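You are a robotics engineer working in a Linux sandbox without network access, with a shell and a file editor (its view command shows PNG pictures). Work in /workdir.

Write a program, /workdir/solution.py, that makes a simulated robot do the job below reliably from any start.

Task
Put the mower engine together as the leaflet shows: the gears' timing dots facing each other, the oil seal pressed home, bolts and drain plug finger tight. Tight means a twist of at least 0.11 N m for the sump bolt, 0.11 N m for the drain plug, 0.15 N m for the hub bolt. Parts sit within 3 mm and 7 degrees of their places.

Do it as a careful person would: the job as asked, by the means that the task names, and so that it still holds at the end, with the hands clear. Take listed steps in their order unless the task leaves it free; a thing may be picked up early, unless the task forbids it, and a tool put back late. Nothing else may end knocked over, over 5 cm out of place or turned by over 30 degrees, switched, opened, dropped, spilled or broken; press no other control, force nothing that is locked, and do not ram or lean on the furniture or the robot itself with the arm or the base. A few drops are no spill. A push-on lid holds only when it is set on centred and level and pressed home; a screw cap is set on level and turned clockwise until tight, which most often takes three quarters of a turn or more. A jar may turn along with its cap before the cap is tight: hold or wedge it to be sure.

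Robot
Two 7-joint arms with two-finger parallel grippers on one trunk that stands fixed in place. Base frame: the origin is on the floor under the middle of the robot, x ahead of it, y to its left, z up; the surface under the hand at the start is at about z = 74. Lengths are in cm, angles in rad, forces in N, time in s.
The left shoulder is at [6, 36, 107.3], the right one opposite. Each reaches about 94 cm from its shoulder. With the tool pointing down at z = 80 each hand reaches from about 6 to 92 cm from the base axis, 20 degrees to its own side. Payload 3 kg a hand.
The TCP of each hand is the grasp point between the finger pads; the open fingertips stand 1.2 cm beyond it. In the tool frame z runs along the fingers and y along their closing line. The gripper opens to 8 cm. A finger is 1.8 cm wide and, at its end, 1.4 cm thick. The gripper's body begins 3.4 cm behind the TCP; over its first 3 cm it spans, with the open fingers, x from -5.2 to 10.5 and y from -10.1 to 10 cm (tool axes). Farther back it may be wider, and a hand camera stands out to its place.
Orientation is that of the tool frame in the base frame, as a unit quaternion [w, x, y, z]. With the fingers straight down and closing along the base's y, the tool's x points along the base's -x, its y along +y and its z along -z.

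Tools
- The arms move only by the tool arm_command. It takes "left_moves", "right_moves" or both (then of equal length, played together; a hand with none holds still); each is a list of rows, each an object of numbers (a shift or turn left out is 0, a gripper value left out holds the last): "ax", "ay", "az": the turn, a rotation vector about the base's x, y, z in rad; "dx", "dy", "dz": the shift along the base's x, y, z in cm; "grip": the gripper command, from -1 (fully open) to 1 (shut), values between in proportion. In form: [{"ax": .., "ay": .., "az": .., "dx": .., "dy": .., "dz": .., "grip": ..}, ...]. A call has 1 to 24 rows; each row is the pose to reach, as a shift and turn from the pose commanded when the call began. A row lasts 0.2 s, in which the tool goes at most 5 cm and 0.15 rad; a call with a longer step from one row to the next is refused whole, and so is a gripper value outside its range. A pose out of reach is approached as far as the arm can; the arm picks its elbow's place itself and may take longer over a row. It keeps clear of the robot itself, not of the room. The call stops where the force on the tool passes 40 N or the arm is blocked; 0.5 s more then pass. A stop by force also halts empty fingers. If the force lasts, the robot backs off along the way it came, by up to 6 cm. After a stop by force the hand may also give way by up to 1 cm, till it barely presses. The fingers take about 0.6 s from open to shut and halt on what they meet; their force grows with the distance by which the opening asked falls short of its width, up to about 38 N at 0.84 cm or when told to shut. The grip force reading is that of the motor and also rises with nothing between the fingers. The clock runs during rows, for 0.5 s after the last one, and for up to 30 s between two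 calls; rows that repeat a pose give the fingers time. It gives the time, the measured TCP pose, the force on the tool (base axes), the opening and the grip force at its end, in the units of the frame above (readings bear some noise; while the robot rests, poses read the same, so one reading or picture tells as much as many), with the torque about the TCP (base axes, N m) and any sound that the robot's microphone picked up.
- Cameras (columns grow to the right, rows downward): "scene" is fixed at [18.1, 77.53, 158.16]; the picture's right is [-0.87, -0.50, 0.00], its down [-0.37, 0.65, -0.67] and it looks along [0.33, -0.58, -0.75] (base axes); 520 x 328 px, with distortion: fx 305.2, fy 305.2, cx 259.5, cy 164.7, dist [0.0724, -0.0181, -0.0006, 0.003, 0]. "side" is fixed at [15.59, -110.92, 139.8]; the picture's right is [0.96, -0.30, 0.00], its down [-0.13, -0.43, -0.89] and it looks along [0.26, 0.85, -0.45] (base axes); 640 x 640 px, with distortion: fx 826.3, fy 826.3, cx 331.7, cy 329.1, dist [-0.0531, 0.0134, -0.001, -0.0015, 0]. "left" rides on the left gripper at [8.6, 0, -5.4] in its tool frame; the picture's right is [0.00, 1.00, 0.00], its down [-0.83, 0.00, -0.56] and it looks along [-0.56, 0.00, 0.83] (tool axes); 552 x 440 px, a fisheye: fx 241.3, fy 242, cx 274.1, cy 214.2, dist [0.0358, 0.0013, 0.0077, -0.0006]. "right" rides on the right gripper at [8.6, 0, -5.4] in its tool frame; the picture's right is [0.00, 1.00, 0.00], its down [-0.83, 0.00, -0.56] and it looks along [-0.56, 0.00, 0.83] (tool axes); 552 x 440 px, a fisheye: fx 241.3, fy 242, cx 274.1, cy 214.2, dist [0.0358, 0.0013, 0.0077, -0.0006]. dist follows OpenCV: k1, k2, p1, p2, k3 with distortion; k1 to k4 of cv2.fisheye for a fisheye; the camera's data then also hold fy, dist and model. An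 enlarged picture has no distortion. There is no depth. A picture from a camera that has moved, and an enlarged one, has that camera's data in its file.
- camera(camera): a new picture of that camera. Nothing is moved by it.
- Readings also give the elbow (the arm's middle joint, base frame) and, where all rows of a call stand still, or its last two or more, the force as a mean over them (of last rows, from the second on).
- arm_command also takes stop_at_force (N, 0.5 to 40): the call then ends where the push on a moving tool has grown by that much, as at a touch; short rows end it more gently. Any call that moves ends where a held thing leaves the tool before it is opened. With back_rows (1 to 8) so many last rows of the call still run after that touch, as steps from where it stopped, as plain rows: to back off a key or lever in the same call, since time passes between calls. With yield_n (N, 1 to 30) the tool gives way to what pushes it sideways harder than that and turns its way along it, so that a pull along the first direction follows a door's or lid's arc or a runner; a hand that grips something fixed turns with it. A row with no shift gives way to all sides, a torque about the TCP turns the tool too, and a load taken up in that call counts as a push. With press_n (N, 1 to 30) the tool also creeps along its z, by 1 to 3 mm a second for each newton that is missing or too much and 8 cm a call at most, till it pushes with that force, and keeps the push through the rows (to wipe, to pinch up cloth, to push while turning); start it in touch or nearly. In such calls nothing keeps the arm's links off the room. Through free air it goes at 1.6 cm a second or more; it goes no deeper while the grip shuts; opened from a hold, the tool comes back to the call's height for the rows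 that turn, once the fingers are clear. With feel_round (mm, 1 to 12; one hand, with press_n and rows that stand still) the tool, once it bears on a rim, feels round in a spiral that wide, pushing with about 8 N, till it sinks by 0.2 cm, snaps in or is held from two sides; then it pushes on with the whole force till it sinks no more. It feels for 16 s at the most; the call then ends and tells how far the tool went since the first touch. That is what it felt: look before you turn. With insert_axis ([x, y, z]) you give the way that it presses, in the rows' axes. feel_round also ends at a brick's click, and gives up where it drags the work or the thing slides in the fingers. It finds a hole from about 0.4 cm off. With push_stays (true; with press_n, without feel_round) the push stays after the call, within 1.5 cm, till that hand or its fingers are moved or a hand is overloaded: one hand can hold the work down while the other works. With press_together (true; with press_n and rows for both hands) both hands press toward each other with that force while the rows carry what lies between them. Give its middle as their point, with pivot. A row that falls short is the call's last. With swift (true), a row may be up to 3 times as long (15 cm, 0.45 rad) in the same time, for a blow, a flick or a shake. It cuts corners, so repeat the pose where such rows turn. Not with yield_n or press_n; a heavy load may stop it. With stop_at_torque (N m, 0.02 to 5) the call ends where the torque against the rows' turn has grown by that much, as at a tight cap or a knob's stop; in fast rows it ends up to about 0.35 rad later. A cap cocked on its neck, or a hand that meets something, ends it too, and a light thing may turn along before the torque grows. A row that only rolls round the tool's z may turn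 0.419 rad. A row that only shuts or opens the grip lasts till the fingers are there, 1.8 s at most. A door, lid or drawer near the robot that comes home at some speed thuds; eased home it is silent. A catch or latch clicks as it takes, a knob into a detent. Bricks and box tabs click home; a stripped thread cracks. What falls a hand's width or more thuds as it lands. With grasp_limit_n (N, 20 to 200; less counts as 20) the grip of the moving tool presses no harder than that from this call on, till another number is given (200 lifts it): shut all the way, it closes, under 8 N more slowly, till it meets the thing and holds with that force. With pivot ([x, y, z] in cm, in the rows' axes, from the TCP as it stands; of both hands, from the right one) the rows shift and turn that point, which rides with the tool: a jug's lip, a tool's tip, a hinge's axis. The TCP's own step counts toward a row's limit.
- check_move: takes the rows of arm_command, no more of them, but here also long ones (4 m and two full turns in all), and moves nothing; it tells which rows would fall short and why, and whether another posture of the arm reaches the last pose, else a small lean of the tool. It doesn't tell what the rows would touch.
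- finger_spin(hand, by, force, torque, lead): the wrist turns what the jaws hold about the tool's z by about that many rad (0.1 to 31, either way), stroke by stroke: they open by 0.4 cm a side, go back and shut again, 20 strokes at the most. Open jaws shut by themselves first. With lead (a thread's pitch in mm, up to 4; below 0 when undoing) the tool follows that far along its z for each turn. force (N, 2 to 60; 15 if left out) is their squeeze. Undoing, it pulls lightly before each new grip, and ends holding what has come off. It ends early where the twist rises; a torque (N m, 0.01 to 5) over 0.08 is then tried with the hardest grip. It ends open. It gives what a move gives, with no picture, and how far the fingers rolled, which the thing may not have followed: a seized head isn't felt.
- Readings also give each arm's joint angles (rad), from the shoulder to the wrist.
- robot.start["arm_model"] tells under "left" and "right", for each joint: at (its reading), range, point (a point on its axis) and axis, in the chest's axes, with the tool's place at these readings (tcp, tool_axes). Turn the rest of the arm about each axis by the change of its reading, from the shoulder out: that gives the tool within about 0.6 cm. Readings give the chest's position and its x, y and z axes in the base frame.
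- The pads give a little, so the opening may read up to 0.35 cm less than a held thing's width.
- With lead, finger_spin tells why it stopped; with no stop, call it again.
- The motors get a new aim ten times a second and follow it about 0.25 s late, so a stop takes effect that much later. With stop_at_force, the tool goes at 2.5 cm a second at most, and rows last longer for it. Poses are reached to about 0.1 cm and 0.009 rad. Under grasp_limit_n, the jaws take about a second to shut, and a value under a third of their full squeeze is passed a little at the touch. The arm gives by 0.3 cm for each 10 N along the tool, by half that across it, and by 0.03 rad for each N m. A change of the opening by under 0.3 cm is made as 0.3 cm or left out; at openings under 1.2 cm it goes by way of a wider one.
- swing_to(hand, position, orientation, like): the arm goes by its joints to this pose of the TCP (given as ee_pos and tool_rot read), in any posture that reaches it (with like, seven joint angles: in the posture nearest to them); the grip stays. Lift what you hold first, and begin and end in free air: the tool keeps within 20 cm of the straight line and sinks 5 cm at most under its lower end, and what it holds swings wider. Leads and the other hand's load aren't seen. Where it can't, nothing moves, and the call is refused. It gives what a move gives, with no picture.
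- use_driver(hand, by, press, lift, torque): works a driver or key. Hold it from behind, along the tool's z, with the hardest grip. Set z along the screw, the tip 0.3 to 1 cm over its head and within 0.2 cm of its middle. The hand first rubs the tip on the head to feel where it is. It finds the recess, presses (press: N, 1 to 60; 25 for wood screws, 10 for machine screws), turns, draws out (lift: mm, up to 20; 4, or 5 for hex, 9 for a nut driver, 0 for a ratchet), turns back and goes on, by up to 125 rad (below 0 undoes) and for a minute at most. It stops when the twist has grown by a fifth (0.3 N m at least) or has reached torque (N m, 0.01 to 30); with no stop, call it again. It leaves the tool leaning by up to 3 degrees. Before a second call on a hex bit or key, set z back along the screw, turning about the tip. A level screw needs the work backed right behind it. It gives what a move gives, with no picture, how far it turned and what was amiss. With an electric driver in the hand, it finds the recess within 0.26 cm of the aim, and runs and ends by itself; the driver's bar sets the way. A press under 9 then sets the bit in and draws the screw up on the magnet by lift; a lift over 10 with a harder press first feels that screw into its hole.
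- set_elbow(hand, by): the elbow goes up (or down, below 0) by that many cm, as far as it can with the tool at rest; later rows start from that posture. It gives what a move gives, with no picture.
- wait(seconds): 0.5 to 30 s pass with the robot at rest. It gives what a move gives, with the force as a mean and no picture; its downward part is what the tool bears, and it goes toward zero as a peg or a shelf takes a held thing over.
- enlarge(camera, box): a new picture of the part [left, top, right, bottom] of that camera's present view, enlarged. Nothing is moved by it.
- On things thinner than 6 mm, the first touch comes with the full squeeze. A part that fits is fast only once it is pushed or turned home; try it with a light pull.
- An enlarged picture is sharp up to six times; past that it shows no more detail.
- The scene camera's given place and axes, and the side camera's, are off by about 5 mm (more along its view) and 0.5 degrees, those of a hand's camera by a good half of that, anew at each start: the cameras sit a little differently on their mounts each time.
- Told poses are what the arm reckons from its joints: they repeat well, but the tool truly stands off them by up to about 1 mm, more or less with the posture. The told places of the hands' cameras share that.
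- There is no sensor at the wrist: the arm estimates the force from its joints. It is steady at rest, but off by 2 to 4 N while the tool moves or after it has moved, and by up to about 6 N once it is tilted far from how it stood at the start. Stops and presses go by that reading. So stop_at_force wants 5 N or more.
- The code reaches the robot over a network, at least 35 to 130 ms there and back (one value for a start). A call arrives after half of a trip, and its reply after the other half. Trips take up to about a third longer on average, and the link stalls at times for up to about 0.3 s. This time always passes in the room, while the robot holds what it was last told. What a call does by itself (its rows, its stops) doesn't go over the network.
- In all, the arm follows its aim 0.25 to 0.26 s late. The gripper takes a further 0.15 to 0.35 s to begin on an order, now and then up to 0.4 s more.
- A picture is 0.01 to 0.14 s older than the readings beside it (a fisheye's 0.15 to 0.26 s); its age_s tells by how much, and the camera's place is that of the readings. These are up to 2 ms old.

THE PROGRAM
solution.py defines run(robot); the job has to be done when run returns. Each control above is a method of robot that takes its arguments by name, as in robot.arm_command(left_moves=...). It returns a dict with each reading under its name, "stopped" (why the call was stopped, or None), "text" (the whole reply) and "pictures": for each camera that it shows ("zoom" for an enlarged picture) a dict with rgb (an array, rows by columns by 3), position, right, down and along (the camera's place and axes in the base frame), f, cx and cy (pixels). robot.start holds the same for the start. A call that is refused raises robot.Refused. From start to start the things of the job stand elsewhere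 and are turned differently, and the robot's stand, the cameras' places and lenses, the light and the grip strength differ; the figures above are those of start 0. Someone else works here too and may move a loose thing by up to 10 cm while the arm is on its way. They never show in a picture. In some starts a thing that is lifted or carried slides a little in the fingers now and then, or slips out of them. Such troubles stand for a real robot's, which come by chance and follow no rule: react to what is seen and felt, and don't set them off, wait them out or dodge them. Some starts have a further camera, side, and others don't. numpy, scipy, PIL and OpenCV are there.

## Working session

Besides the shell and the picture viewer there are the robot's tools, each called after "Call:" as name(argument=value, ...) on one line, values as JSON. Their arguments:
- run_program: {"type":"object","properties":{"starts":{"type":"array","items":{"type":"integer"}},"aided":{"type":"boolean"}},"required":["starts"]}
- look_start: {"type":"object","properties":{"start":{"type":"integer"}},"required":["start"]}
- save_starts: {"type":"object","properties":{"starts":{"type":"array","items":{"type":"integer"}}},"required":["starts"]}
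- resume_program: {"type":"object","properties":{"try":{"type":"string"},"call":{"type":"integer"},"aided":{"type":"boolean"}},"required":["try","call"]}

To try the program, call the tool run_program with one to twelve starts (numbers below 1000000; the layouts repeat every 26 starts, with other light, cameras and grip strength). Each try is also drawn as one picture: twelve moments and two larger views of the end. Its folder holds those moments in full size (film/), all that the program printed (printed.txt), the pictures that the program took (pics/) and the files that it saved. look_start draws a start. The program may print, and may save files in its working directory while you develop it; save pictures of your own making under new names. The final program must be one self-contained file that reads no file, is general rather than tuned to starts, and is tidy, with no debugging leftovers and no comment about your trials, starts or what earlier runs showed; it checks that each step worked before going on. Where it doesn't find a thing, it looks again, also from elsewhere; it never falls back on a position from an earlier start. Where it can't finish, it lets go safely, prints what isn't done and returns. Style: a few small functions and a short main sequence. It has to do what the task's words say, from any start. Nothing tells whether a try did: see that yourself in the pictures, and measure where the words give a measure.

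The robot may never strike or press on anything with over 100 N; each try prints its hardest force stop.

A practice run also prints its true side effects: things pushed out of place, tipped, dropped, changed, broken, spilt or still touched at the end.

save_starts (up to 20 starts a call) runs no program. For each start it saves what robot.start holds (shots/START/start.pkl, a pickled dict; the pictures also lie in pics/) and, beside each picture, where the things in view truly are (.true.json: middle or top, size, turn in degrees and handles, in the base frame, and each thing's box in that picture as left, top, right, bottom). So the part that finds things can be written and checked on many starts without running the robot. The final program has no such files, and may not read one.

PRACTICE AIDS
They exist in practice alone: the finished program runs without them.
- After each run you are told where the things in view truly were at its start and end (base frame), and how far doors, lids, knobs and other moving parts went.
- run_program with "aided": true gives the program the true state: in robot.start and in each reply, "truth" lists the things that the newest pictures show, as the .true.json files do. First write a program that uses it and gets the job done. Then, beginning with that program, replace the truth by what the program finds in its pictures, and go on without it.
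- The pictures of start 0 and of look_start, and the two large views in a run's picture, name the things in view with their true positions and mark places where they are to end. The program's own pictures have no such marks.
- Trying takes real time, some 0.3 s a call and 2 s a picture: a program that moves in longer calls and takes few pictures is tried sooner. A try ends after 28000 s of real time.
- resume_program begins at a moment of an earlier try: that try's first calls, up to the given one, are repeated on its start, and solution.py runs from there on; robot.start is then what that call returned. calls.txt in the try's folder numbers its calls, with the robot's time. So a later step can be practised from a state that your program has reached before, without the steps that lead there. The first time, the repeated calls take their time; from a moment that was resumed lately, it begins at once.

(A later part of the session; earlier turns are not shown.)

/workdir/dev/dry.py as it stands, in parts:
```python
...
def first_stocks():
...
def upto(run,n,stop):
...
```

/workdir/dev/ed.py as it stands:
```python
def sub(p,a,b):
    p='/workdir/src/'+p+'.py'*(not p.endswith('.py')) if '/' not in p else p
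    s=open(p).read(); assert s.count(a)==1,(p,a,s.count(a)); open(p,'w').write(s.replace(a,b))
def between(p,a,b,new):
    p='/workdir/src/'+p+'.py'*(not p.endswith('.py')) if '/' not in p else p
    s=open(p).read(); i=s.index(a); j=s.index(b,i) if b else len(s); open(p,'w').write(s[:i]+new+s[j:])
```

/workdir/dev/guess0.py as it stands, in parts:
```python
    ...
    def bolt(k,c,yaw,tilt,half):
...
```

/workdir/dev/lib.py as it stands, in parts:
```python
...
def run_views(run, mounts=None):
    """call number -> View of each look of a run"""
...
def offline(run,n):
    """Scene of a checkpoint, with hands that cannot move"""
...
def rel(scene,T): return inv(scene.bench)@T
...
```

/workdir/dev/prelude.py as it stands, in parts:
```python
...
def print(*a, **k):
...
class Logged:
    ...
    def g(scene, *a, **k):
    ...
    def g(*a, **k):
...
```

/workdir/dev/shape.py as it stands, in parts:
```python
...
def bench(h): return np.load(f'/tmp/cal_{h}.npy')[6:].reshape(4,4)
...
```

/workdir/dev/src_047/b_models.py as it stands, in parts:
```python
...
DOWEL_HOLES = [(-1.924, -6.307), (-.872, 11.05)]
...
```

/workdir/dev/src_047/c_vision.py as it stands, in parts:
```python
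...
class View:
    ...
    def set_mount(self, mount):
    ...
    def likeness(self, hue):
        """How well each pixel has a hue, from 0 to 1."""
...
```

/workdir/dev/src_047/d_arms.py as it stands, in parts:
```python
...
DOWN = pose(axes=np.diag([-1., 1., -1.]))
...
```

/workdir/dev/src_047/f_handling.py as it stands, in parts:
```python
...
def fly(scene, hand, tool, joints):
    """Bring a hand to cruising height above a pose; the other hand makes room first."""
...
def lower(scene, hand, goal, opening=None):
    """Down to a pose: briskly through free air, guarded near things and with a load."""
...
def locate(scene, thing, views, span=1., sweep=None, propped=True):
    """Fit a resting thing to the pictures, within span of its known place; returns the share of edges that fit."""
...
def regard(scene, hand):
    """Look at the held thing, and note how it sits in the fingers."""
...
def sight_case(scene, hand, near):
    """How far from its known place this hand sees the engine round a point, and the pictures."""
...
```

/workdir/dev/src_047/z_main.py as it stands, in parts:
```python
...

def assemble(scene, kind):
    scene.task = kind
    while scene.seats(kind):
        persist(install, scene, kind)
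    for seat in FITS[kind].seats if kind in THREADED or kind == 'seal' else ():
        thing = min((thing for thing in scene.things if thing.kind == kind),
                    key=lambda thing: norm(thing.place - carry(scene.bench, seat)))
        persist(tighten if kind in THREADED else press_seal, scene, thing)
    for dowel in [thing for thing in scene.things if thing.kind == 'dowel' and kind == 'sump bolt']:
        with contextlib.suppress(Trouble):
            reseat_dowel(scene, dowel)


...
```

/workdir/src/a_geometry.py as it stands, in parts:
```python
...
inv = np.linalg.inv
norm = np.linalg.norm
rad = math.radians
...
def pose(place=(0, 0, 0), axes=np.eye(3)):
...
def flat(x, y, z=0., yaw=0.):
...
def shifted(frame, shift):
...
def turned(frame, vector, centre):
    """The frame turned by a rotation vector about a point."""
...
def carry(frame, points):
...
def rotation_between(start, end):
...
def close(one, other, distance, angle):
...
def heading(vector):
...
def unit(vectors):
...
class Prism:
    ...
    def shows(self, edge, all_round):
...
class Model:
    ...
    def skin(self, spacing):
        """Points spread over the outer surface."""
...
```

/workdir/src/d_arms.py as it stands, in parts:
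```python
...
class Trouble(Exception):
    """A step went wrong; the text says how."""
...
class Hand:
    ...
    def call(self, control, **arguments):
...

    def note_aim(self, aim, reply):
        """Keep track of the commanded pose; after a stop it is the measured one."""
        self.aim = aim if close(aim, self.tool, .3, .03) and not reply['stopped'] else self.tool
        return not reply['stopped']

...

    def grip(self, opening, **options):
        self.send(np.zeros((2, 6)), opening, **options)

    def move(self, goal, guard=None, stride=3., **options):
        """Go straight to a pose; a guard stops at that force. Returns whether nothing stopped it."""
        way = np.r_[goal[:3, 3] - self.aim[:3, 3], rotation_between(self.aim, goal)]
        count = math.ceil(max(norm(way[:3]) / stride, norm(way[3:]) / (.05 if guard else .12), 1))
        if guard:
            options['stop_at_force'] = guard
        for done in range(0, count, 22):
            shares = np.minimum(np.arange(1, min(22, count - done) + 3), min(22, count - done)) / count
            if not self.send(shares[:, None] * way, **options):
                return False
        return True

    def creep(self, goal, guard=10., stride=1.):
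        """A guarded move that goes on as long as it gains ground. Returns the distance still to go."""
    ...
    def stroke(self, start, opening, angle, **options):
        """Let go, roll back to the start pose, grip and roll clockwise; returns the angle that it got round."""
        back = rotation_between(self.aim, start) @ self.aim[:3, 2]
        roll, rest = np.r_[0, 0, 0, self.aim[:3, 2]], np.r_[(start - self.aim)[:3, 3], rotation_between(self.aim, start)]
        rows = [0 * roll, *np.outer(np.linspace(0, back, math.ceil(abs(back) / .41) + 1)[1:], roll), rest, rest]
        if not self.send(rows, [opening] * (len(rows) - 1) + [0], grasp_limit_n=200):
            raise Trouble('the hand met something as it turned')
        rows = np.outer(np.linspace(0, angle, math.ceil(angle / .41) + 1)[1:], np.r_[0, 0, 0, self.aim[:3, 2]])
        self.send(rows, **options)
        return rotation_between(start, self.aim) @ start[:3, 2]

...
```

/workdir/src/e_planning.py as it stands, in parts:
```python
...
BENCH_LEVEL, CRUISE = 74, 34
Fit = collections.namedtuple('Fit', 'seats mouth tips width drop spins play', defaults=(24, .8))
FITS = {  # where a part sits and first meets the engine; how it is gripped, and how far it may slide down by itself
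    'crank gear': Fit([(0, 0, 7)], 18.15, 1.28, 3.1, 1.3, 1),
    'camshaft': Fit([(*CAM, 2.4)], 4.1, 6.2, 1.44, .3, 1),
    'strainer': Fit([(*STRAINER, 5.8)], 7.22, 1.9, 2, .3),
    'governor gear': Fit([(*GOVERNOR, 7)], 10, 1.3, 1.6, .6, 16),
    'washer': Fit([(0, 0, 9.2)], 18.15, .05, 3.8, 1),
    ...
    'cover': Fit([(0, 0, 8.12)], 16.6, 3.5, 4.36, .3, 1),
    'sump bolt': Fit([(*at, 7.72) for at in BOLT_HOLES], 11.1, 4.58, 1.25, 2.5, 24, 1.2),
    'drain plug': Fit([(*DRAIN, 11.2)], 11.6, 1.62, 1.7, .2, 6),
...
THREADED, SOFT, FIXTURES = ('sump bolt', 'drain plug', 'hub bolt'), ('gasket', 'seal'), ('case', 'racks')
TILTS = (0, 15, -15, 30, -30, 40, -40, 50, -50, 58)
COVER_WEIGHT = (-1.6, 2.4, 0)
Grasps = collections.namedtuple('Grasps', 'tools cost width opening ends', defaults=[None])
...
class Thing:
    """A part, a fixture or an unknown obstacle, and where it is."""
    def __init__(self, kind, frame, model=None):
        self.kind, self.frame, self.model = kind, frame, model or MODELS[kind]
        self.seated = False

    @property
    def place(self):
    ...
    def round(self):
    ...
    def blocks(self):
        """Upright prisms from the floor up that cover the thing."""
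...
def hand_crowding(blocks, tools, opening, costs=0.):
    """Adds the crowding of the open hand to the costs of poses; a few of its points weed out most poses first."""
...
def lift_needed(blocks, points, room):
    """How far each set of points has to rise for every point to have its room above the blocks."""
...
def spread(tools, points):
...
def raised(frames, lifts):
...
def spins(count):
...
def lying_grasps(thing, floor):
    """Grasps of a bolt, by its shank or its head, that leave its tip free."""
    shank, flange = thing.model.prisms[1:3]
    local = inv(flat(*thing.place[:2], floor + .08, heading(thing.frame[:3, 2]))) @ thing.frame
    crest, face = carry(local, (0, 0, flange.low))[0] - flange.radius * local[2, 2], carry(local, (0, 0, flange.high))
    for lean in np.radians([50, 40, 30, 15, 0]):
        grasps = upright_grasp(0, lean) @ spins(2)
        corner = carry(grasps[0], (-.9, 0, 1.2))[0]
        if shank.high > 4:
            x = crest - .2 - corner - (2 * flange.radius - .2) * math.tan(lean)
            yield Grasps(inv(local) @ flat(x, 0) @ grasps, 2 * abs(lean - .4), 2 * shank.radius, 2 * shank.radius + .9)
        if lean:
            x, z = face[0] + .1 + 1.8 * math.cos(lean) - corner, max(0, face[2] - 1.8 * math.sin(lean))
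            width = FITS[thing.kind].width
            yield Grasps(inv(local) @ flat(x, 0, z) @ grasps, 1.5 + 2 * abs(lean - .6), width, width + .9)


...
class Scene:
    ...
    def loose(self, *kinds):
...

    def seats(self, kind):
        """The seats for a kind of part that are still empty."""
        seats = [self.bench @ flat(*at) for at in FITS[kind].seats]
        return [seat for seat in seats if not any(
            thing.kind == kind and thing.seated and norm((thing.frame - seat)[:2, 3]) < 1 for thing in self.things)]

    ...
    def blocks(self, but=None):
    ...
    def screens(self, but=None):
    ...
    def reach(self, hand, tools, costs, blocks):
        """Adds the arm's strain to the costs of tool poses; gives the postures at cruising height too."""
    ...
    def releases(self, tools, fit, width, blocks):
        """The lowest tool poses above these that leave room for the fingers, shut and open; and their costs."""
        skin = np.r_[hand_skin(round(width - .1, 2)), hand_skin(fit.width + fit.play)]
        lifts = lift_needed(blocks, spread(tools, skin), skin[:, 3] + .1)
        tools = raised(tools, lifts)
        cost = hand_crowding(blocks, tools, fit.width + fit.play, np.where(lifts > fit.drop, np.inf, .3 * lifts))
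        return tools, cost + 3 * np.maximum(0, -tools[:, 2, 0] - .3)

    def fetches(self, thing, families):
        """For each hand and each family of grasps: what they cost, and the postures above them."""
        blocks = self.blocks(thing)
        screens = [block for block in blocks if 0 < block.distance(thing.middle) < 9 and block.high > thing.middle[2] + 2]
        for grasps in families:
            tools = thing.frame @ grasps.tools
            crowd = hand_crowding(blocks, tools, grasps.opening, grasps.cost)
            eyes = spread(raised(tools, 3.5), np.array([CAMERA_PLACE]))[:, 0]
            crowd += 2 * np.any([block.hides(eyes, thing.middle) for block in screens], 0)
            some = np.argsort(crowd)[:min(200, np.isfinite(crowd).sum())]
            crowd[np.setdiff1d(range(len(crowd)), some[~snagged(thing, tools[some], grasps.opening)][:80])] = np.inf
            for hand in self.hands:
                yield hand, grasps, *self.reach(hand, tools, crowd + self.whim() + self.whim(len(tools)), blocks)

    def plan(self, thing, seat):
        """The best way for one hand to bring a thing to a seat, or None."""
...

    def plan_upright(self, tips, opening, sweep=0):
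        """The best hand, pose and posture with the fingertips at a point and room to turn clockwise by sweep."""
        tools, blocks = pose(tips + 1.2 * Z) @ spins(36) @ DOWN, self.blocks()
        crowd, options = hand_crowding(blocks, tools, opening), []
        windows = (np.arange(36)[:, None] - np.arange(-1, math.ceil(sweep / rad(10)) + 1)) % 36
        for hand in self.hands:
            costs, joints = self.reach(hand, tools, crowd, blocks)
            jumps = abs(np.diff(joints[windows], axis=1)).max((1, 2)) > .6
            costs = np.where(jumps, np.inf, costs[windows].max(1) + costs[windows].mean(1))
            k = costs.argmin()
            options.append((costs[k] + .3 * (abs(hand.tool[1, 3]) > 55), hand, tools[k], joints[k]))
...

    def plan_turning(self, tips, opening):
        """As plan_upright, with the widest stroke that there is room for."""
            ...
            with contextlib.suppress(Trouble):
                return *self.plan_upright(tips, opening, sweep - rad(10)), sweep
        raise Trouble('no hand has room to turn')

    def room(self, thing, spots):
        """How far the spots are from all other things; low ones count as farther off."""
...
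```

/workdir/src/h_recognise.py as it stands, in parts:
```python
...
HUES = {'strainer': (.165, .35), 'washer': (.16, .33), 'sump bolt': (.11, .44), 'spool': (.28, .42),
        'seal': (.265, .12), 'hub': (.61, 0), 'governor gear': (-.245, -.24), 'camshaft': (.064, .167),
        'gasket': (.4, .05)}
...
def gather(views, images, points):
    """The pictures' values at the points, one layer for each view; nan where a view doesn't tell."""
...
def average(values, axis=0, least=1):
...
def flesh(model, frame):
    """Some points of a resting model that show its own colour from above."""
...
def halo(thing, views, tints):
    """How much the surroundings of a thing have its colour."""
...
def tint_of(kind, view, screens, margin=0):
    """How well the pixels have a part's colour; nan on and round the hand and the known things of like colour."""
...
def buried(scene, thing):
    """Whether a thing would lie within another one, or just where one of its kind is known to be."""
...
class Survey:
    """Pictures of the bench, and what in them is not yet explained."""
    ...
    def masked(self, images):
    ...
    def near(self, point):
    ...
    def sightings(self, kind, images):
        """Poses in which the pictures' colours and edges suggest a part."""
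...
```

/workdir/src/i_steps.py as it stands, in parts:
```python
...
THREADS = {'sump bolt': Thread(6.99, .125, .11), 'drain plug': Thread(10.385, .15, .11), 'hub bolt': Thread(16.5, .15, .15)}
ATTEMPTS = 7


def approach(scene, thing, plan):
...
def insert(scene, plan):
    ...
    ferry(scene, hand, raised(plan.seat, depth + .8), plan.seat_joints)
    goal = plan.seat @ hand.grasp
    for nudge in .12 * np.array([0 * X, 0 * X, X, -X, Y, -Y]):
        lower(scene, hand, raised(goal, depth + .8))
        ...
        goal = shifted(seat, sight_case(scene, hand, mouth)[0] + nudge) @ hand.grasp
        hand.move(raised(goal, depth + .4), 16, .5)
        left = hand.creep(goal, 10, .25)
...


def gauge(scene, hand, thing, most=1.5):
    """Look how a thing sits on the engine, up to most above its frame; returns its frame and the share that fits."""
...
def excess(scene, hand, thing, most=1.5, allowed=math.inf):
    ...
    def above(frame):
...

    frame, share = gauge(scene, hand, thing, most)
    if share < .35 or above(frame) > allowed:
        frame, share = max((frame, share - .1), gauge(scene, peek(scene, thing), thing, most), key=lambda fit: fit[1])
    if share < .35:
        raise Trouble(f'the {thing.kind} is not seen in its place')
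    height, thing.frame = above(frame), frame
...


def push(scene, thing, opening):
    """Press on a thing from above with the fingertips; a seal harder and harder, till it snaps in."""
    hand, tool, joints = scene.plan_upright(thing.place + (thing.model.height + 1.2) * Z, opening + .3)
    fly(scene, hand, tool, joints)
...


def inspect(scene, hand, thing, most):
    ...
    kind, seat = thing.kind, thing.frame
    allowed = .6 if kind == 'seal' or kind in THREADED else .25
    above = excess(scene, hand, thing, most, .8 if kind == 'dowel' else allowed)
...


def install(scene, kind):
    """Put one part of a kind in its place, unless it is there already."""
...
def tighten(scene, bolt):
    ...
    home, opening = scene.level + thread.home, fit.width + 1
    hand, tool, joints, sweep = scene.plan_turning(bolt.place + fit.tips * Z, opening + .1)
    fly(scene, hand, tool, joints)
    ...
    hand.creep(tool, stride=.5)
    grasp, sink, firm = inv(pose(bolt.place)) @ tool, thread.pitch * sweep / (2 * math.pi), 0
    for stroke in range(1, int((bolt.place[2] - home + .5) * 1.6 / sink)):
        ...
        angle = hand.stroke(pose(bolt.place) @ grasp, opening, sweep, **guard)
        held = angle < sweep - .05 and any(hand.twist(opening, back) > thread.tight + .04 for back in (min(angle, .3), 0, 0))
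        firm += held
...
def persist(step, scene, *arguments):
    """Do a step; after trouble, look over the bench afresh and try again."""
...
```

```bash
cd /workdir; dev/e <<'EOF'
from ed import *
between('d_arms','    def note_aim(self, aim, reply):','    def grip(self, opening','''    def way_to(self, goal):
        """The shift and turn from the commanded pose to a goal."""
        return np.r_[(goal - self.aim)[:3, 3], rotation_between(self.aim, goal)]

    def note_aim(self, aim, reply):
        """Keep track of the commanded pose; it is the measured one after a hard stop or where the arm fell short."""
        lost = 'measured one' in reply['text'] or 'out of reach' in reply['text'] or not close(aim, self.tool, 1, .1)
        self.aim = self.tool if lost else aim
        return not reply['stopped']

    def send(self, steps, grip=None, **options):
        """Play rows of shift and turn; returns whether nothing stopped them."""
        rows = [dict(zip(('dx', 'dy', 'dz', 'ax', 'ay', 'az'), map(float, step))) for step in steps]
        if grip is not None:
            for row, opening in zip(rows, np.broadcast_to(grip, len(rows))):
                row['grip'] = float(np.clip(1 - opening / 4, -1, 1))
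        reply, way = self.call('arm_command', **{self.name + '_moves': rows}, **options), steps[-1]
        if reply['stopped']:
            along = way * np.repeat((1, 400), 3)
            way = way * (self.way_to(self.tool) @ along) / (way @ along + 1e-9)
        aim = shifted(turned(self.aim, way[3:], self.aim[:3, 3]), way[:3])
        return self.note_aim(self.tool if 'press_n' in options else aim, reply)

''')
sub('d_arms',"        way = np.r_[goal[:3, 3] - self.aim[:3, 3], rotation_between(self.aim, goal)]\n","        way = self.way_to(goal)\n")
between('d_arms',"        back = rotation_between(self.aim, start) @","        rows = [0 * roll","""        roll, rest = np.r_[0, 0, 0, self.aim[:3, 2]], self.way_to(start)
        back = rest @ roll
""")
sub('e_planning',"np.arange(-1, math.ceil(sweep / rad(10)) + 1)) % 36","np.arange(round(sweep / rad(10)) + 1)) % 36")
sub('e_planning',"def plan_upright(self, tips, opening, sweep=0):","def plan_upright(self, tips, opening, sweep=rad(10)):")
sub('e_planning',"self.plan_upright(tips, opening, sweep - rad(10)), sweep","self.plan_upright(tips, opening, sweep), sweep")
EOF
cat > dev/t_turn.py <<'EOF'
from dry import *
runs=first_stocks()
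for s,(run,n) in sorted(runs.items()):
    if s>19: continue
    out=[]
    for kind in THREADED:
        scene=upto(run,n,kind)
        for seat in scene.seats(kind):
            t=Thing(kind,seat); t.seated=True; scene.things.append(t)
        for t in [t for t in scene.things if t.kind==kind and t.seated]:
            f=FITS[kind]
            try:
                hand,tool,j,sw=scene.plan_turning(t.place+f.tips*Z,f.width+1.1); out.append(f'{hand.name[0]}{np.degrees(heading(tool[:3,0])):.0f}/{np.degrees(sw):.0f}')
            except Trouble: out.append('NONE')
            t.frame=raised(t.frame,THREADS[kind].home+scene.level-t.place[2])
    print(s,scene.bench[:2,3].round(),*out)
EOF
dev/r dev/t_turn.py
```

```text
0 [53.  3.] r-90/120 l120/120 l180/100 l-170/120 r-10/100 l-150/120
1 [ 53. -17.] r-90/120 l120/120 l180/100 l-170/120 r-10/100 r-90/120
2 [58.  8.] r-90/120 l120/120 l180/100 l-170/120 r-10/100 r-90/120
3 [58. 18.] r-90/120 l120/120 l180/100 l-170/120 r-10/100 r30/120
4 [43. -7.] r-90/120 l120/120 l180/100 l-170/120 r-10/100 r-90/120
5 [48. 18.] r-90/120 l120/120 l180/100 l-170/120 r-10/100 r30/120
6 [68. -7.] r-90/120 l120/120 r180/100 l-170/120 r-10/100 l-150/120
7 [68. -7.] r-90/120 l120/120 r180/100 l-170/120 r-10/100 r-90/120
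8 [58. -2.] r-90/120 l120/120 l180/100 l-170/120 r-10/100 l-150/120
9 [58.  8.] r-90/120 l120/120 l180/100 l-170/120 r-10/100 r-90/120
10 [ 58. -22.] r-90/120 l120/120 r180/100 l-170/120 r-10/100 l90/120
11 [53.  3.] r-90/120 l120/120 l180/100 l-170/120 r-10/100 l-150/120
12 [63.  3.] r-90/120 l120/120 l180/100 l-170/120 r-10/100 r-90/120
13 [43.  3.] r-90/120 l120/120 l180/100 l-170/120 r-10/100 l-150/120
14 [ 53. -17.] r-90/120 l120/120 l180/100 l-170/120 r-10/100 r-90/120
15 [53. 13.] r-90/120 l120/120 l180/100 l-170/120 r-10/100 l-150/120
16 [58. 18.] r-90/120 l120/120 l180/100 l-170/120 r-10/100 r30/120
17 [63. -7.] r-90/120 l120/120 l180/100 l-170/120 r-10/100 l-150/120
18 [53.  3.] r-90/120 l120/120 l180/100 l-170/120 r-10/100 l-150/120
19 [63. 23.] r-90/120 l120/120 l180/100 l-170/120 l170/60 l150/120
```

```bash
cd /workdir; cat > dev/t_turn.py <<'EOF'
from dry import *
runs=first_stocks()
for s,(run,n) in sorted(runs.items()):
    if s not in (0,3,6,10,13,16,19): continue
    out=[]
    for kind in THREADED:
        scene=upto(run,n,kind)
        for seat in scene.seats(kind):
            t=Thing(kind,seat); t.seated=True; scene.things.append(t)
        for t in [t for t in scene.things if t.kind==kind and t.seated]:
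            f=FITS[kind]
            t.frame=raised(t.frame,THREADS[kind].home+scene.level-t.place[2])
            try:
                hand,tool,j,sw=scene.plan_turning(t.place+f.tips*Z,f.width+1.1); out.append(f'{hand.name[0]}{np.degrees(heading(tool[:3,0])):.0f}/{np.degrees(sw):.0f}')
            except Trouble: out.append('NONE')
            if kind=='drain plug' and s in (0,19):
                tools=pose(t.place+(f.tips+1.2)*Z)@spins(36)@DOWN; bl=scene.blocks(); c=hand_crowding(bl,tools,f.width+1.1)
                print([f'{np.degrees(heading(T[:3,0])):.0f}:{x:.1f}/'+'/'.join(f'{scene.reach(h,T[None],np.zeros(1),bl)[0][0]:.1f}' for h in scene.hands) for T,x in zip(tools,c) if x<np.inf])
    print(s,scene.bench[:2,3].round(),*out)
EOF
dev/r dev/t_turn.py
```

```text
['-110:2.8/0.2/0.0', '-100:2.3/0.7/0.0', '-90:1.8/inf/0.0', '-80:1.8/1.7/0.0', '-70:2.0/inf/0.0', '-60:2.1/inf/0.0', '-50:1.8/0.5/0.0', '-40:1.5/0.1/0.0', '-30:1.3/0.0/0.0', '-20:1.6/0.0/0.0', '-10:3.2/0.0/0.0', '70:2.8/0.0/0.6', '80:2.4/0.0/inf', '150:1.8/0.0/0.0', '160:1.6/0.0/0.0', '170:3.2/0.0/0.0']
0 [53.  3.] r-90/120 l120/120 l180/100 l-170/120 r-10/100 l-150/120
3 [58. 18.] r-90/120 l120/120 l170/80 l-170/120 r-10/100 r30/120
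6 [68. -7.] r-90/120 l120/120 r170/80 l-170/120 r-10/100 l-150/120
10 [ 58. -22.] r-90/120 l120/120 r170/80 l-170/120 r-10/100 l90/120
13 [43.  3.] r-90/120 l120/120 l180/100 l-170/120 r-10/100 l-150/120
16 [58. 18.] r-90/120 l120/120 l180/100 l-170/120 r-10/100 r30/120
['-110:2.8/0.0/inf', '-100:2.3/0.0/inf', '-90:1.8/0.1/inf', '-80:1.8/0.4/inf', '-70:2.0/inf/inf', '-60:2.1/inf/inf', '-50:1.8/1.6/inf', '-40:1.5/inf/inf', '-30:1.3/0.7/inf', '-20:1.6/0.2/inf', '-10:3.1/0.0/inf', '70:2.8/0.0/inf', '80:2.4/0.0/inf', '150:1.9/0.0/inf', '160:1.6/0.0/inf', '170:3.1/0.0/inf']
19 [63. 23.] r-90/120 l120/120 l170/80 l-170/120 NONE l150/120
```

```bash
cd /workdir; dev/e <<'EOF'
from ed import *
between('e_planning','    def plan_upright(','    def room(','''    def plan_upright(self, tips, opening, sweeps=(10,)):
        """The best hand, pose and posture with the fingertips at a point, and the first sweep that it can turn by."""
        tools, blocks = pose(tips + 1.2 * Z) @ spins(72) @ DOWN, self.blocks()
        crowd = hand_crowding(blocks, tools, opening)
        reaches = [(hand, *self.reach(hand, tools, crowd, blocks)) for hand in self.hands]
        for sweep in sweeps:
            windows, options = (np.arange(72)[:, None] - np.arange(sweep // 5 + 1)) % 72, []
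            for hand, costs, joints in reaches:
                jumps = abs(np.diff(joints[windows], axis=1)).max((1, 2)) > .6
                costs = np.where(jumps, np.inf, costs[windows].max(1) + costs[windows].mean(1))
                k = costs.argmin()
                options.append((costs[k] + .3 * (abs(hand.tool[1, 3]) > 55), hand, tools[k], joints[k]))
            cost, *way = min(options, key=lambda option: option[0])
            if cost < np.inf:
                return *way, rad(sweep)
        raise Trouble('no hand has room there')

''')
EOF
cat > dev/t_turn.py <<'EOF'
from dry import *
runs=first_stocks()
run,n=runs[19]
for bx,by in [(63,23),(68,23),(68,18),(68,8),(68,-22),(43,23),(43,-22),(58,23),(53,28),(63,28),(73,3),(38,3)]:
    out=[]; t0=time.time()
    for kind in THREADED:
        scene=upto(run,n,kind); d=np.array([bx,by,scene.level])-scene.bench[:3,3]
        for t in scene.things: t.frame=shifted(t.frame,d)
        scene.bench=shifted(scene.bench,d)
        for seat in scene.seats(kind):
            t=Thing(kind,seat); t.seated=True; scene.things.append(t)
        for t in [t for t in scene.things if t.kind==kind and t.seated]:
            f=FITS[kind]
            t.frame=raised(t.frame,THREADS[kind].home+scene.level-t.place[2])
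            try:
                hand,tool,j,sw=scene.plan_upright(t.place+f.tips*Z,f.width+1.1,(120,100,60,50,40,35)); out.append(f'{hand.name[0]}{np.degrees(heading(tool[:3,0])):.0f}/{np.degrees(sw):.0f}')
            except Trouble: out.append('NONE')
    print(scene.bench[:2,3].round(),*out,f'{time.time()-t0:.0f}s')
EOF
dev/r dev/t_turn.py
```

```text
[63. 23.] r-90/120 l125/120 l150/60 l-170/120 l-75/40 l150/120 1s
[68. 23.] r-90/120 l125/120 l150/60 l-170/120 l-75/40 l150/120 1s
[68. 18.] r-90/120 l125/120 l150/60 l-170/120 l-75/40 l-150/120 1s
[68.  8.] r-90/120 l125/120 l150/60 l-170/120 r-10/100 r-90/120 1s
[ 68. -22.] r-90/120 r50/50 r160/60 l-170/120 r-10/100 r-30/120 1s
[43. 23.] l-90/120 l125/120 l150/60 NONE l-60/50 r30/120 1s
[ 43. -22.] NONE l125/120 l150/60 l-170/120 r-10/100 l90/120 1s
[58. 23.] r-90/120 l125/120 l150/60 l-170/120 l-80/35 r30/120 1s
[53. 28.] r-90/120 l125/120 l150/60 l-170/120 l-70/40 l150/120 1s
[63. 28.] r-90/120 l125/120 l150/60 l-170/120 l-70/40 l150/120 1s
[73.  3.] r-90/120 l125/120 r170/60 l-170/120 r-10/100 r-90/120 1s
[38.  3.] r-90/120 l125/120 l150/60 l-170/120 r-10/100 l90/120 1s
```

```bash
cd /workdir; dev/e <<'EOF'
from ed import *
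sub('i_steps',"hand, tool, joints = scene.plan_upright(thing.place + (thing.model.height + 1.2) * Z, opening + .3)","hand, tool, joints, _ = scene.plan_upright(thing.place + (thing.model.height + 1.2) * Z, opening + .3)")
between('i_steps',"    hand, tool, joints, sweep = scene.plan_turning(","    grasp, sink, firm","""    hand, tool, joints, sweep = scene.plan_upright(np.r_[bolt.place[:2], home + fit.tips], opening + .1, (120, 100, 60, 40))
    tool = raised(tool, bolt.place[2] - home)
    fly(scene, hand, tool, joints)
    lower(scene, hand, raised(tool, 2.5), opening + .2)
    tool = shifted(tool, sight_case(scene, hand, bolt.place + 3 * Z)[0])
    hand.creep(tool, stride=.5)
""")
sub('i_steps',"thread.pitch * sweep / (2 * math.pi), 0","thread.pitch * round(sweep / rad(60)) / 6, 0")
sub('i_steps',"        held = angle < sweep - .05 and","""        if hand.opening < fit.width - .5:
            scene.things.remove(bolt)
            raise Trouble(f'the {bolt.kind} is not in its hole')
        held = angle < sweep - .05 and""")
sub('e_planning',"        self.seated = False\n","        self.seated = self.fast = False\n")
sub('e_planning',"    def seats(self, kind):",'''    def unfastened(self, kind):
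        """The parts of a kind that stand in their seats but have yet to be tightened or pressed home."""
        return [thing for at in FITS[kind].seats if kind in FASTENERS for thing in self.things if thing.kind == kind
                and thing.seated and not thing.fast and norm((thing.place - carry(self.bench, at))[:2]) < 1]

    def seats(self, kind):''')
sub('e_planning',"TILTS = (0,","FASTENERS = (*THREADED, 'seal')\nTILTS = (0,")
between('z_main',"def assemble(scene, kind):","    for dowel in",'''def advance(scene, kind):
    """Do the next thing that the parts of a kind need."""
    if scene.seats(kind):
        install(scene, kind)
    else:
        thing = scene.unfastened(kind)[0]
        (tighten if kind in THREADED else press_seal)(scene, thing)
        thing.fast = True


def assemble(scene, kind):
    scene.task = kind
    while scene.seats(kind) or scene.unfastened(kind):
        persist(advance, scene, kind)
''')
sub('i_steps',"allowed = .6 if kind == 'seal' or kind in THREADED else .25","allowed = .6 if kind in FASTENERS else .25")
EOF
grep -n "Trouble\|GAUGE\|>> " runs/047_start13/log.txt | sed -n '/gasket/,$p' | cut -c1-150 | head -50
```

```text
445:>> install 371 t838 gasket
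446:>> approach 371 t838 gasket@[9.7, -29.0, 1.2] right cost 5.7 w0.87 o1.77 to [0.0, 0.0, 8.8]/0
456:>> pick 381 t868 gasket@[9.7, -29.0, 1.2] right cost 5.7 w0.87 o1.77 to [0.0, 0.0, 8.8]/0
460:>> insert 384 t874 right cost 5.7 w0.87 o1.77 to [0.0, 0.0, 8.8]/0
477:>> gauge 398 t913  gasket@[0.0, 0.0, 8.1] 2.33
480:GAUGE gasket 0.11 z 8.11 share 0.71
482:>> install 400 t913 cover
483:>> approach 400 t913 cover@[-9.3, 21.3, 2.7] left cost 3.8 w4.36 o5.260000000000001 to [0.0, 0.0, 8.1]/0
493:>> pick 410 t933 cover@[-9.3, 21.4, 2.6] left cost 3.8 w4.36 o5.260000000000001 to [0.0, 0.0, 8.1]/0
497:>> insert 413 t939 left cost 3.8 w4.36 o5.260000000000001 to [0.0, 0.0, 8.1]/0
553:Trouble: the cover does not go in.
554:>> withdraw 467 t1057
555:>> set_down 467 t1057   
573:>> take_stock 482 t1112
600:>> install 518 t1166 cover
601:>> approach 518 t1166 cover@[-9.6, 21.5, 2.9] left cost 4.4 w4.36 o5.260000000000001 to [0.0, 0.0, 8.1]/0
609:>> pick 525 t1205 cover@[-9.4, 21.4, 2.8] left cost 4.4 w4.36 o5.260000000000001 to [0.0, 0.0, 8.1]/0
613:>> insert 528 t1211 left cost 4.4 w4.36 o5.260000000000001 to [0.0, 0.0, 8.1]/0
669:Trouble: the cover does not go in.
670:>> withdraw 582 t1327
671:>> set_down 582 t1327   
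689:>> take_stock 597 t1381
715:>> install 632 t1433 cover
716:>> approach 632 t1433 cover@[-9.5, 21.4, 2.7] left cost 5.5 w4.36 o5.260000000000001 to [0.0, 0.0, 8.1]/0
724:>> pick 639 t1472 cover@[-9.5, 21.3, 2.6] left cost 5.5 w4.36 o5.260000000000001 to [0.0, 0.0, 8.1]/0
728:>> insert 642 t1478 left cost 5.5 w4.36 o5.260000000000001 to [0.0, 0.0, 8.1]/0
745:>> gauge 657 t1520  cover@[0.0, 0.0, 10.8] 1.50
748:GAUGE cover 0.36 z 8.48 share 0.68
752:>> gauge 662 t1527  cover@[0.0, 0.0, 10.8] 1.50
755:GAUGE cover 0.28 z 8.40 share 0.71
756:Trouble: the cover sits 0.3 cm too high.
757:>> withdraw 664 t1527
759:>> take_stock 665 t1530
784:>> install 699 t1588 cover
787:>> gauge 701 t1622  cover@[0.0, 0.0, 10.8] 1.50
790:GAUGE cover 0.20 z 8.32 share 0.70
792:>> install 703 t1622 sump bolt
793:>> approach 703 t1622 sump bolt@[-17.7, -16.7, 0.7]/83 left cost 2.7 w0.769999991707599 o1.669999991707599 to [4.5, 9.0, 9.5]/0
808:>> pick 711 t1642 sump bolt@[-17.9, -16.9, 0.7]/84 left cost 2.7 w0.769999991707599 o1.669999991707599 to [4.5, 9.0, 9.5]/0
812:>> insert 714 t1649 left cost 2.7 w0.769999991707599 o1.669999991707599 to [4.5, 9.0, 9.5]/0
832:>> gauge 732 t1701  sump bolt@[4.5, 9.0, 10.3] 3.24
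835:GAUGE sump bolt 0.03 z 7.75 share 0.80
837:>> install 734 t1701 sump bolt
838:>> approach 734 t1701 sump bolt@[-11.1, -42.1, 0.7]/83 right cost 4.5 w1.25 o2.15 to [4.3, -4.8, 7.7]/0
854:>> pick 744 t1720 sump bolt@[-11.0, -42.3, 0.7]/84 right cost 4.5 w1.25 o2.15 to [4.3, -4.8, 7.7]/0
858:>> insert 747 t1728 right cost 4.5 w1.25 o2.15 to [4.3, -4.8, 7.7]/0
876:>> gauge 763 t1774  sump bolt@[4.3, -4.8, 10.3] 1.50
879:GAUGE sump bolt -0.11 z 7.61 share 0.84
881:>> install 765 t1774 sump bolt
882:>> approach 765 t1774 sump bolt@[-10.8, -26.1, 0.7]/84 left cost 5.1 wNone o2.25 to [17.5, -21.4, 0.4]/84
```

```bash
cd /workdir; dev/e <<'EOF'
from ed import *
sub('e_planning',"'seats mouth tips width drop spins play', defaults=(24, .8))","'seats mouth tips width drop spins play least_drop', defaults=(24, .8, 0))")
sub('e_planning',"11.1, 4.58, 1.25, 2.5, 24, 1.2),","11.1, 4.58, 1.25, 2.5, 24, 1.2, 1.8),")
sub('e_planning',"lifts = lift_needed(blocks, spread(tools, skin), skin[:, 3] + .1)","lifts = np.maximum(fit.least_drop, lift_needed(blocks, spread(tools, skin), skin[:, 3] + .1))")
sub('e_planning',"""            width = FITS[thing.kind].width
            yield Grasps(inv(local) @ flat(x, 0, z) @ grasps, 1.5 + 2 * abs(lean - .6), width, width + .9)""","""            width, cost = FITS[thing.kind].width, 1.5 + .7 * (shank.high > 4) + 2 * abs(lean - .6)
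            yield Grasps(inv(local) @ flat(x, 0, z) @ grasps, cost, width, width + .9)""")
sub('e_planning',"""            crowd = hand_crowding(blocks, tools, grasps.opening, grasps.cost)
            eyes""","""            crowd = hand_crowding(blocks, tools, grasps.opening, grasps.cost)
            crowd = hand_crowding(blocks, tools, 0, crowd) if thing.kind in SOFT else crowd
            eyes""")
between('i_steps',"    goal = plan.seat @ hand.grasp\n","        hand.move(raised(goal, depth + .4)","""    goal, wide = plan.seat @ hand.grasp, thing.model.radius > 5
    for along, across in PROBES:
        lower(scene, hand, raised(goal, depth + .8))
        regard(scene, hand)
        spin = rotation_between(plan.seat, thing.frame)[2] * (fit.spins in (6, 24)) + .012 * along * wide
        side, mouth = hand.tool[:3, 1], (*plan.seat[:2, 3], scene.level + min(fit.mouth, 11))
        probe = (not wide) * ((.12 + .02 * norm(hand.grasp[:3, 3])) * along * np.cross(side, Z) + .12 * across * side)
        goal = shifted(turned(plan.seat, spin * Z, plan.seat[:3, 3]), sight_case(scene, hand, mouth)[0] + probe) @ hand.grasp
""")
sub('i_steps',"ATTEMPTS = 7\n","ATTEMPTS = 7\nPROBES = [(0, 0), (0, 0), (1, 0), (-1, 0), (0, 1), (0, -1), (2, 0), (-2, 0)]  # steps along and across the finger pads\n")
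EOF
cat dev/t_stock.py; cat > dev/t_g2.py <<'EOF'
from dry import *
run,n=first_stocks()[13]
scene=upto(run,n,'gasket'); g=scene.loose('gasket')[0]; seat=scene.seats('gasket')[0]
t0=time.time(); p=scene.plan(g,seat); print('rack',p.cost,p.hand.name,time.time()-t0)
for hole,other in ((DOWEL_HOLES[0],DOWEL_HOLES[1]),(DOWEL_HOLES[1],DOWEL_HOLES[0])):
  for rise_ in (1.2,.6,.3):
    a,b=carry(scene.bench,(*hole,8)),carry(scene.bench,(*other,8))
    g.frame=turned(seat,np.cross(unit(a-b),Z)*rise_/norm(a-b),b)
    p=scene.plan(g,seat)
    print(hole,rise_,carry(g.frame,(*hole,0))[2]-scene.level,p and (round(p.cost,1),p.hand.name,rel(scene,g.frame@p.grasp)[:3,3],rel(scene,p.seat)[:3,3]))
scene=upto(run,n,'seal'); g=scene.loose('seal')[0]; p=scene.plan(g,scene.seats('seal')[0]); print('seal',p.cost,p.hand.name)
EOF
dev/r dev/t_g2.py
```

```text
"""offline: first stock from the logged pictures, compared with the logged stock"""
from dry import *
import lib
runs=first_stocks()
for s in [int(a) for a in sys.argv[1].split(',')]:
    if s not in runs: continue
    run,n=runs[s]; old=offline(run,n); scene=offline(run,n); V=run_views(run); vs=[v for c,v in V.items() if c<=n and 'model' not in v.lens]
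    for v in vs: v.set_mount(old.hands[v.hand=='right'].mount)
    scene.things=scene.things[:2]; lib.overview=lambda sc:vs[:16]; asked=[]
    Survey.confirm=lambda sv,t,tint:asked.append(f'{t.kind}@{rel(scene,t.frame)[:2,3].round()}') or any(norm(o.middle-t.middle)<1 for o in old.loose(t.kind))
    t0=time.time(); take_stock(scene)
    diff=[f'{t.kind}@{rel(scene,t.frame)[:3,3].round(1)}' for t in scene.loose() if not any(norm(o.middle-t.middle)<.4 for o in old.loose(t.kind))]
    print(s,run,len(scene.loose()),len(old.loose()),'diff',diff,'asked',asked,f'{time.time()-t0:.0f}s',flush=True)
rack 6.079289582436678 right 5.248812198638916
(-1.924, -6.307) 1.2 9.199047758111334 (np.float64(10.9), 'left', array([ 5.159, -1.633,  9.901]), array([0.  , 0.  , 8.48]))
(-1.924, -6.307) 0.6 8.599880948504492 (np.float64(12.8), 'right', array([ 1.182, -5.235,  9.668]), array([0.  , 0.  , 8.48]))
(-1.924, -6.307) 0.3 8.299985117898615 None
(-0.872, 11.05) 1.2 9.199047758111334 (np.float64(8.1), 'right', array([ 4.653,  5.773, 10.003]), array([ 0.  , -0.  ,  8.68]))
(-0.872, 11.05) 0.6 8.599880948504492 None
(-0.872, 11.05) 0.3 8.299985117898615 None
seal 6.7824254185203365 right
```

```bash
cd /workdir; for k in "crank gear" camshaft strainer "governor gear" washer spool dowel gasket cover "sump bolt" "drain plug" seal pulley "hub " "hub bolt"; do echo -n "$k: "; cat runs/04[5-7]*/log.txt | grep -E "^GAUGE ${k% } -?[0-9]" | awk '{print $NF}' | sort -n | awk '{a[NR]=$1} END{print NR, a[1],a[2],a[3],a[int(NR/4)+1],a[int(NR/2)+1],a[NR]}'; done; cat dev/t_gask.py
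```

```text
crank gear: 21 0.00 0.51 0.53 0.62 0.70 0.88
camshaft: 18 0.76 0.77 0.78 0.78 0.80 0.86
strainer: 19 0.58 0.60 0.60 0.64 0.68 0.78
governor gear: 17 0.83 0.85 0.86 0.86 0.88 0.91
washer: 19 0.00 0.00 0.53 0.73 0.84 0.94
spool: 17 0.81 0.82 0.83 0.84 0.85 0.89
dowel: 84 0.41 0.45 0.48 0.72 0.79 0.91
gasket: 16 0.71 0.84 0.86 0.91 0.92 0.94
cover: 18 0.68 0.70 0.71 0.72 0.75 0.80
sump bolt: 239 0.00 0.00 0.00 0.71 0.77 0.89
drain plug: 45 0.00 0.00 0.60 0.71 0.74 0.98
seal: 15 0.49 0.51 0.52 0.56 0.68 0.78
pulley: 14 0.51 0.79 0.82 0.83 0.85 0.91
hub : 14 0.81 0.81 0.84 0.85 0.89 0.93
hub bolt: 40 0.63 0.67 0.68 0.74 0.78 0.92
from dry import *
def test(run):
    log=open(rundir(run)+'/log.txt').read()
    m=re.search(r'fit_(\d+)_\d+_gasket share[^\n]*\nGAUGE gasket',log)
    if not m: return
    n=int(m[1]); V=run_views(run)
    ns=sorted(int(q[-8:-4]) for q in glob.glob(rundir(run)+'/state_*')); k=min(x for x in ns if x>=n)
    scene=offline(run,k); g=[t for t in scene.things if t.kind=='gasket'][0]; seat=scene.bench@flat(0,0,8)
    views=[V[n-1].reddened(),V[n].reddened()]; screens=scene.screens(g)
    out=[]
    frames=[turned(seat,t,carry(seat,ENGINE_MIDDLE)-8*Z) for t in grid(np.linspace(-.09,.09,7),np.linspace(-.09,.09,7),[0])]
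    shifts=grid(*[(-.12,0,.12)]*2,np.arange(-.2,1.5,.1))
    t0=time.time()
    f=likeliest(g.model,views,frames,shifts,.1,screens,.01)
    f,s=refine(g.model,views,f,(.1,.1,.2,.03,.03,.03),.2,screens)
    print(run,f'{s:.2f}',show(rel(scene,f)),carry(rel(scene,f),[(*h,0) for h in DOWEL_HOLES+BOLT_HOLES])[:,2]-8,f'{time.time()-t0:.1f}s')
for d in sorted(glob.glob('/workdir/runs/04[57]_start*')): test(d.split('/')[-1])
```

```bash
cd /workdir; dev/e <<'EOF'
from ed import *
sub('i_steps',"""    frame, share = gauge(scene, hand, thing, most)
    if share < .35 or above(frame) > allowed:""","""    (frame, share), least = gauge(scene, hand, thing, most), .6 if thing.kind == 'gasket' else .35
    if share < least or above(frame) > allowed:""")
sub('i_steps',"""    if share < .35:
        raise Trouble(f'the {thing.kind} is not seen in its place')""","""    if share < least:
        raise Trouble(f'the {thing.kind} is not seen in its place')""")
sub('i_steps',"allowed = .6 if kind in FASTENERS else .25","allowed = .6 if kind in FASTENERS else .8 if kind == 'gasket' else .25")
EOF
cat > dev/t_plate.py <<'EOF'
from dry import *
import lib
runs=first_stocks()
for s in [int(a) for a in sys.argv[1].split(',')]:
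    run,n=runs[s]; old=offline(run,n); scene=offline(run,n); V=run_views(run); vs=[v for c,v in V.items() if c<=n and 'model' not in v.lens][:16]
    for v in vs: v.set_mount(old.hands[v.hand=='right'].mount)
    kind='sump bolt'; scene.things=[t for t in scene.things if t.kind not in (kind,'obstacle')]
    sv=Survey(scene,vs); tints=[v.likeness(HUES[kind]) for v in vs]; fresh=sv.masked(tints)
    own=sv.masked([tint_of(kind,v,scene.screens(),.3) for v in vs]); out=[]
    for k,f in enumerate(sv.sightings(kind,fresh)):
        t=Thing(kind,f); views=sv.near(t.middle)
        if not views: continue
        share=locate(scene,t,views,.6,.2,False); tint=average(gather(vs,fresh,flesh(t.model,t.frame)),None,16)
        st=sum((shows(scene,t,v) or 0)>.7 for v in views)
        out.append(f'  {k} {(t.middle-scene.bench[:3,3]).round(1)} sh {share:.2f} tint {tint:.2f} halo {halo(t,vs,fresh):.2f} own {halo(t,vs,own):.2f} st {st} {"BUR" if buried(scene,t) else ""} {"TRUE" if any(norm(o.middle-t.middle)<1 for o in old.loose(kind)) else ""}')
    print(s,len(old.loose(kind))); print('\n'.join(out))
EOF
dev/r dev/t_plate.py 17,7,0,14
```

```text
17 3
  0 [-17.3 -38.1   0.7] sh 0.78 tint 0.99 halo 0.04 own 0.04 st 1  TRUE
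  1 [ 19.3 -13.    0.6] sh 0.52 tint 0.91 halo 0.04 own 0.04 st 4  TRUE
  2 [ -3.5 -44.5   0.6] sh 0.57 tint 0.95 halo 0.03 own 0.03 st 2  TRUE
  3 [ 7.8 -5.6  1.2] sh 0.48 tint 0.99 halo 0.33 own 0.03 st 5  
  4 [ 5.4 -6.9  1.2] sh 0.40 tint 0.98 halo 0.80 own 0.04 st 4  
  5 [ 2.8 -6.8  1.2] sh 0.58 tint 0.95 halo 0.96 own 0.00 st 6  
  6 [ 4.6 -5.3  1.3] sh 0.45 tint 0.96 halo 0.96 own 0.11 st 3  
  7 [ 0.6 10.2  1.2] sh 0.60 tint 0.00 halo 0.99 own 0.00 st 4 BUR 
  8 [-3.9  9.3  1.3] sh 0.42 tint 0.98 halo 0.98 own 0.00 st 2  
  9 [-7.5 -6.9  1.3] sh 0.33 tint 0.96 halo 0.82 own 0.04 st 0  
7 4
  0 [-12.5  -6.1   0.7] sh 0.71 tint 0.98 halo 0.04 own 0.03 st 4  TRUE
  1 [-14.1   4.    0.6] sh 0.67 tint 0.99 halo 0.04 own 0.04 st 9  TRUE
  2 [ 18.4 -20.    0.7] sh 0.61 tint 0.97 halo 0.05 own 0.05 st 3  TRUE
  3 [ 7.8 -5.7  1.2] sh 0.42 tint 0.97 halo 0.33 own 0.03 st 2  
  4 [8.7 5.4 0.6] sh 0.65 tint 0.98 halo 0.37 own 0.06 st 6  TRUE
  5 [-7.5 -5.4  1.3] sh 0.34 tint 0.96 halo 0.93 own 0.05 st 1  
  6 [ 3.1 12.   1.3] sh 0.46 tint 0.86 halo 0.84 own 0.00 st 2  
  7 [ 3.4 10.1  1.3] sh 0.36 tint 0.97 halo 0.96 own 0.00 st 1  
  8 [ 6.2 -6.   1.3] sh 0.37 tint 0.99 halo 0.74 own 0.04 st 4  
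  9 [ 1.2 12.2  1. ] sh 0.43 tint 0.99 halo 0.48 own 0.04 st 4  
0 4
  0 [-14.4  -5.3   0.7] sh 0.65 tint 0.98 halo 0.05 own 0.05 st 5  TRUE
  1 [-12.3 -10.4   0.7] sh 0.59 tint 0.89 halo 0.04 own 0.04 st 3  TRUE
  2 [-17.4 -27.1   0.7] sh 0.54 tint 0.96 halo 0.06 own 0.06 st 1  TRUE
  3 [-17.9 -38.2   0.7] sh 0.84 tint 1.00 halo 0.07 own 0.07 st 1  TRUE
  4 [-7.4 -7.2  1.2] sh 0.39 tint 0.96 halo 0.67 own 0.04 st 2  
  5 [-7.8 11.4  1.3] sh 0.35 tint 0.87 halo 0.64 own 0.03 st 1  
  6 [-3.8 11.1  1.3] sh 0.43 tint 0.87 halo 0.89 own 0.00 st 6  
  7 [ 0.5 10.2  1.2] sh 0.59 tint 0.00 halo 0.95 own 0.00 st 4 BUR 
  8 [ 6.6 -5.6  1.3] sh 0.38 tint 0.95 halo 0.77 own 0.04 st 4  
  9 [-9.6  9.6  1.3] sh 0.32 tint 0.92 halo 0.48 own 0.04 st 0  
14 4
  0 [-15.  -10.3   0.7] sh 0.73 tint 0.95 halo 0.04 own 0.04 st 4  TRUE
  1 [-17.   -3.9   0.6] sh 0.71 tint 0.98 halo 0.04 own 0.04 st 5  TRUE
  2 [-15.7   0.8   0.7] sh 0.68 tint 0.94 halo 0.04 own 0.04 st 7  TRUE
  3 [  7.7 -39.4   0.7] sh 0.63 tint 0.98 halo 0.03 own 0.03 st 2  TRUE
  4 [ 7.5 -5.4  1.3] sh 0.32 tint 0.98 halo 0.43 own 0.04 st 0  
  5 [1.5 9.9 1.3] sh 0.39 tint 0.12 halo 0.98 own 0.00 st 3 BUR 
  6 [-7.5 -6.   1.3] sh 0.31 tint 0.95 halo 0.89 own 0.04 st 0  
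  7 [ 0.6 -5.5  1.3] sh 0.45 tint 0.25 halo 0.97 own 0.00 st 5 BUR 
  8 [-7.2 -7.8  1.3] sh 0.32 tint 0.95 halo 0.45 own 0.04 st 2  
  9 [ 7.8 -3.   1.3] sh 0.33 tint 0.98 halo 0.43 own 0.03 st 0 BUR 
```

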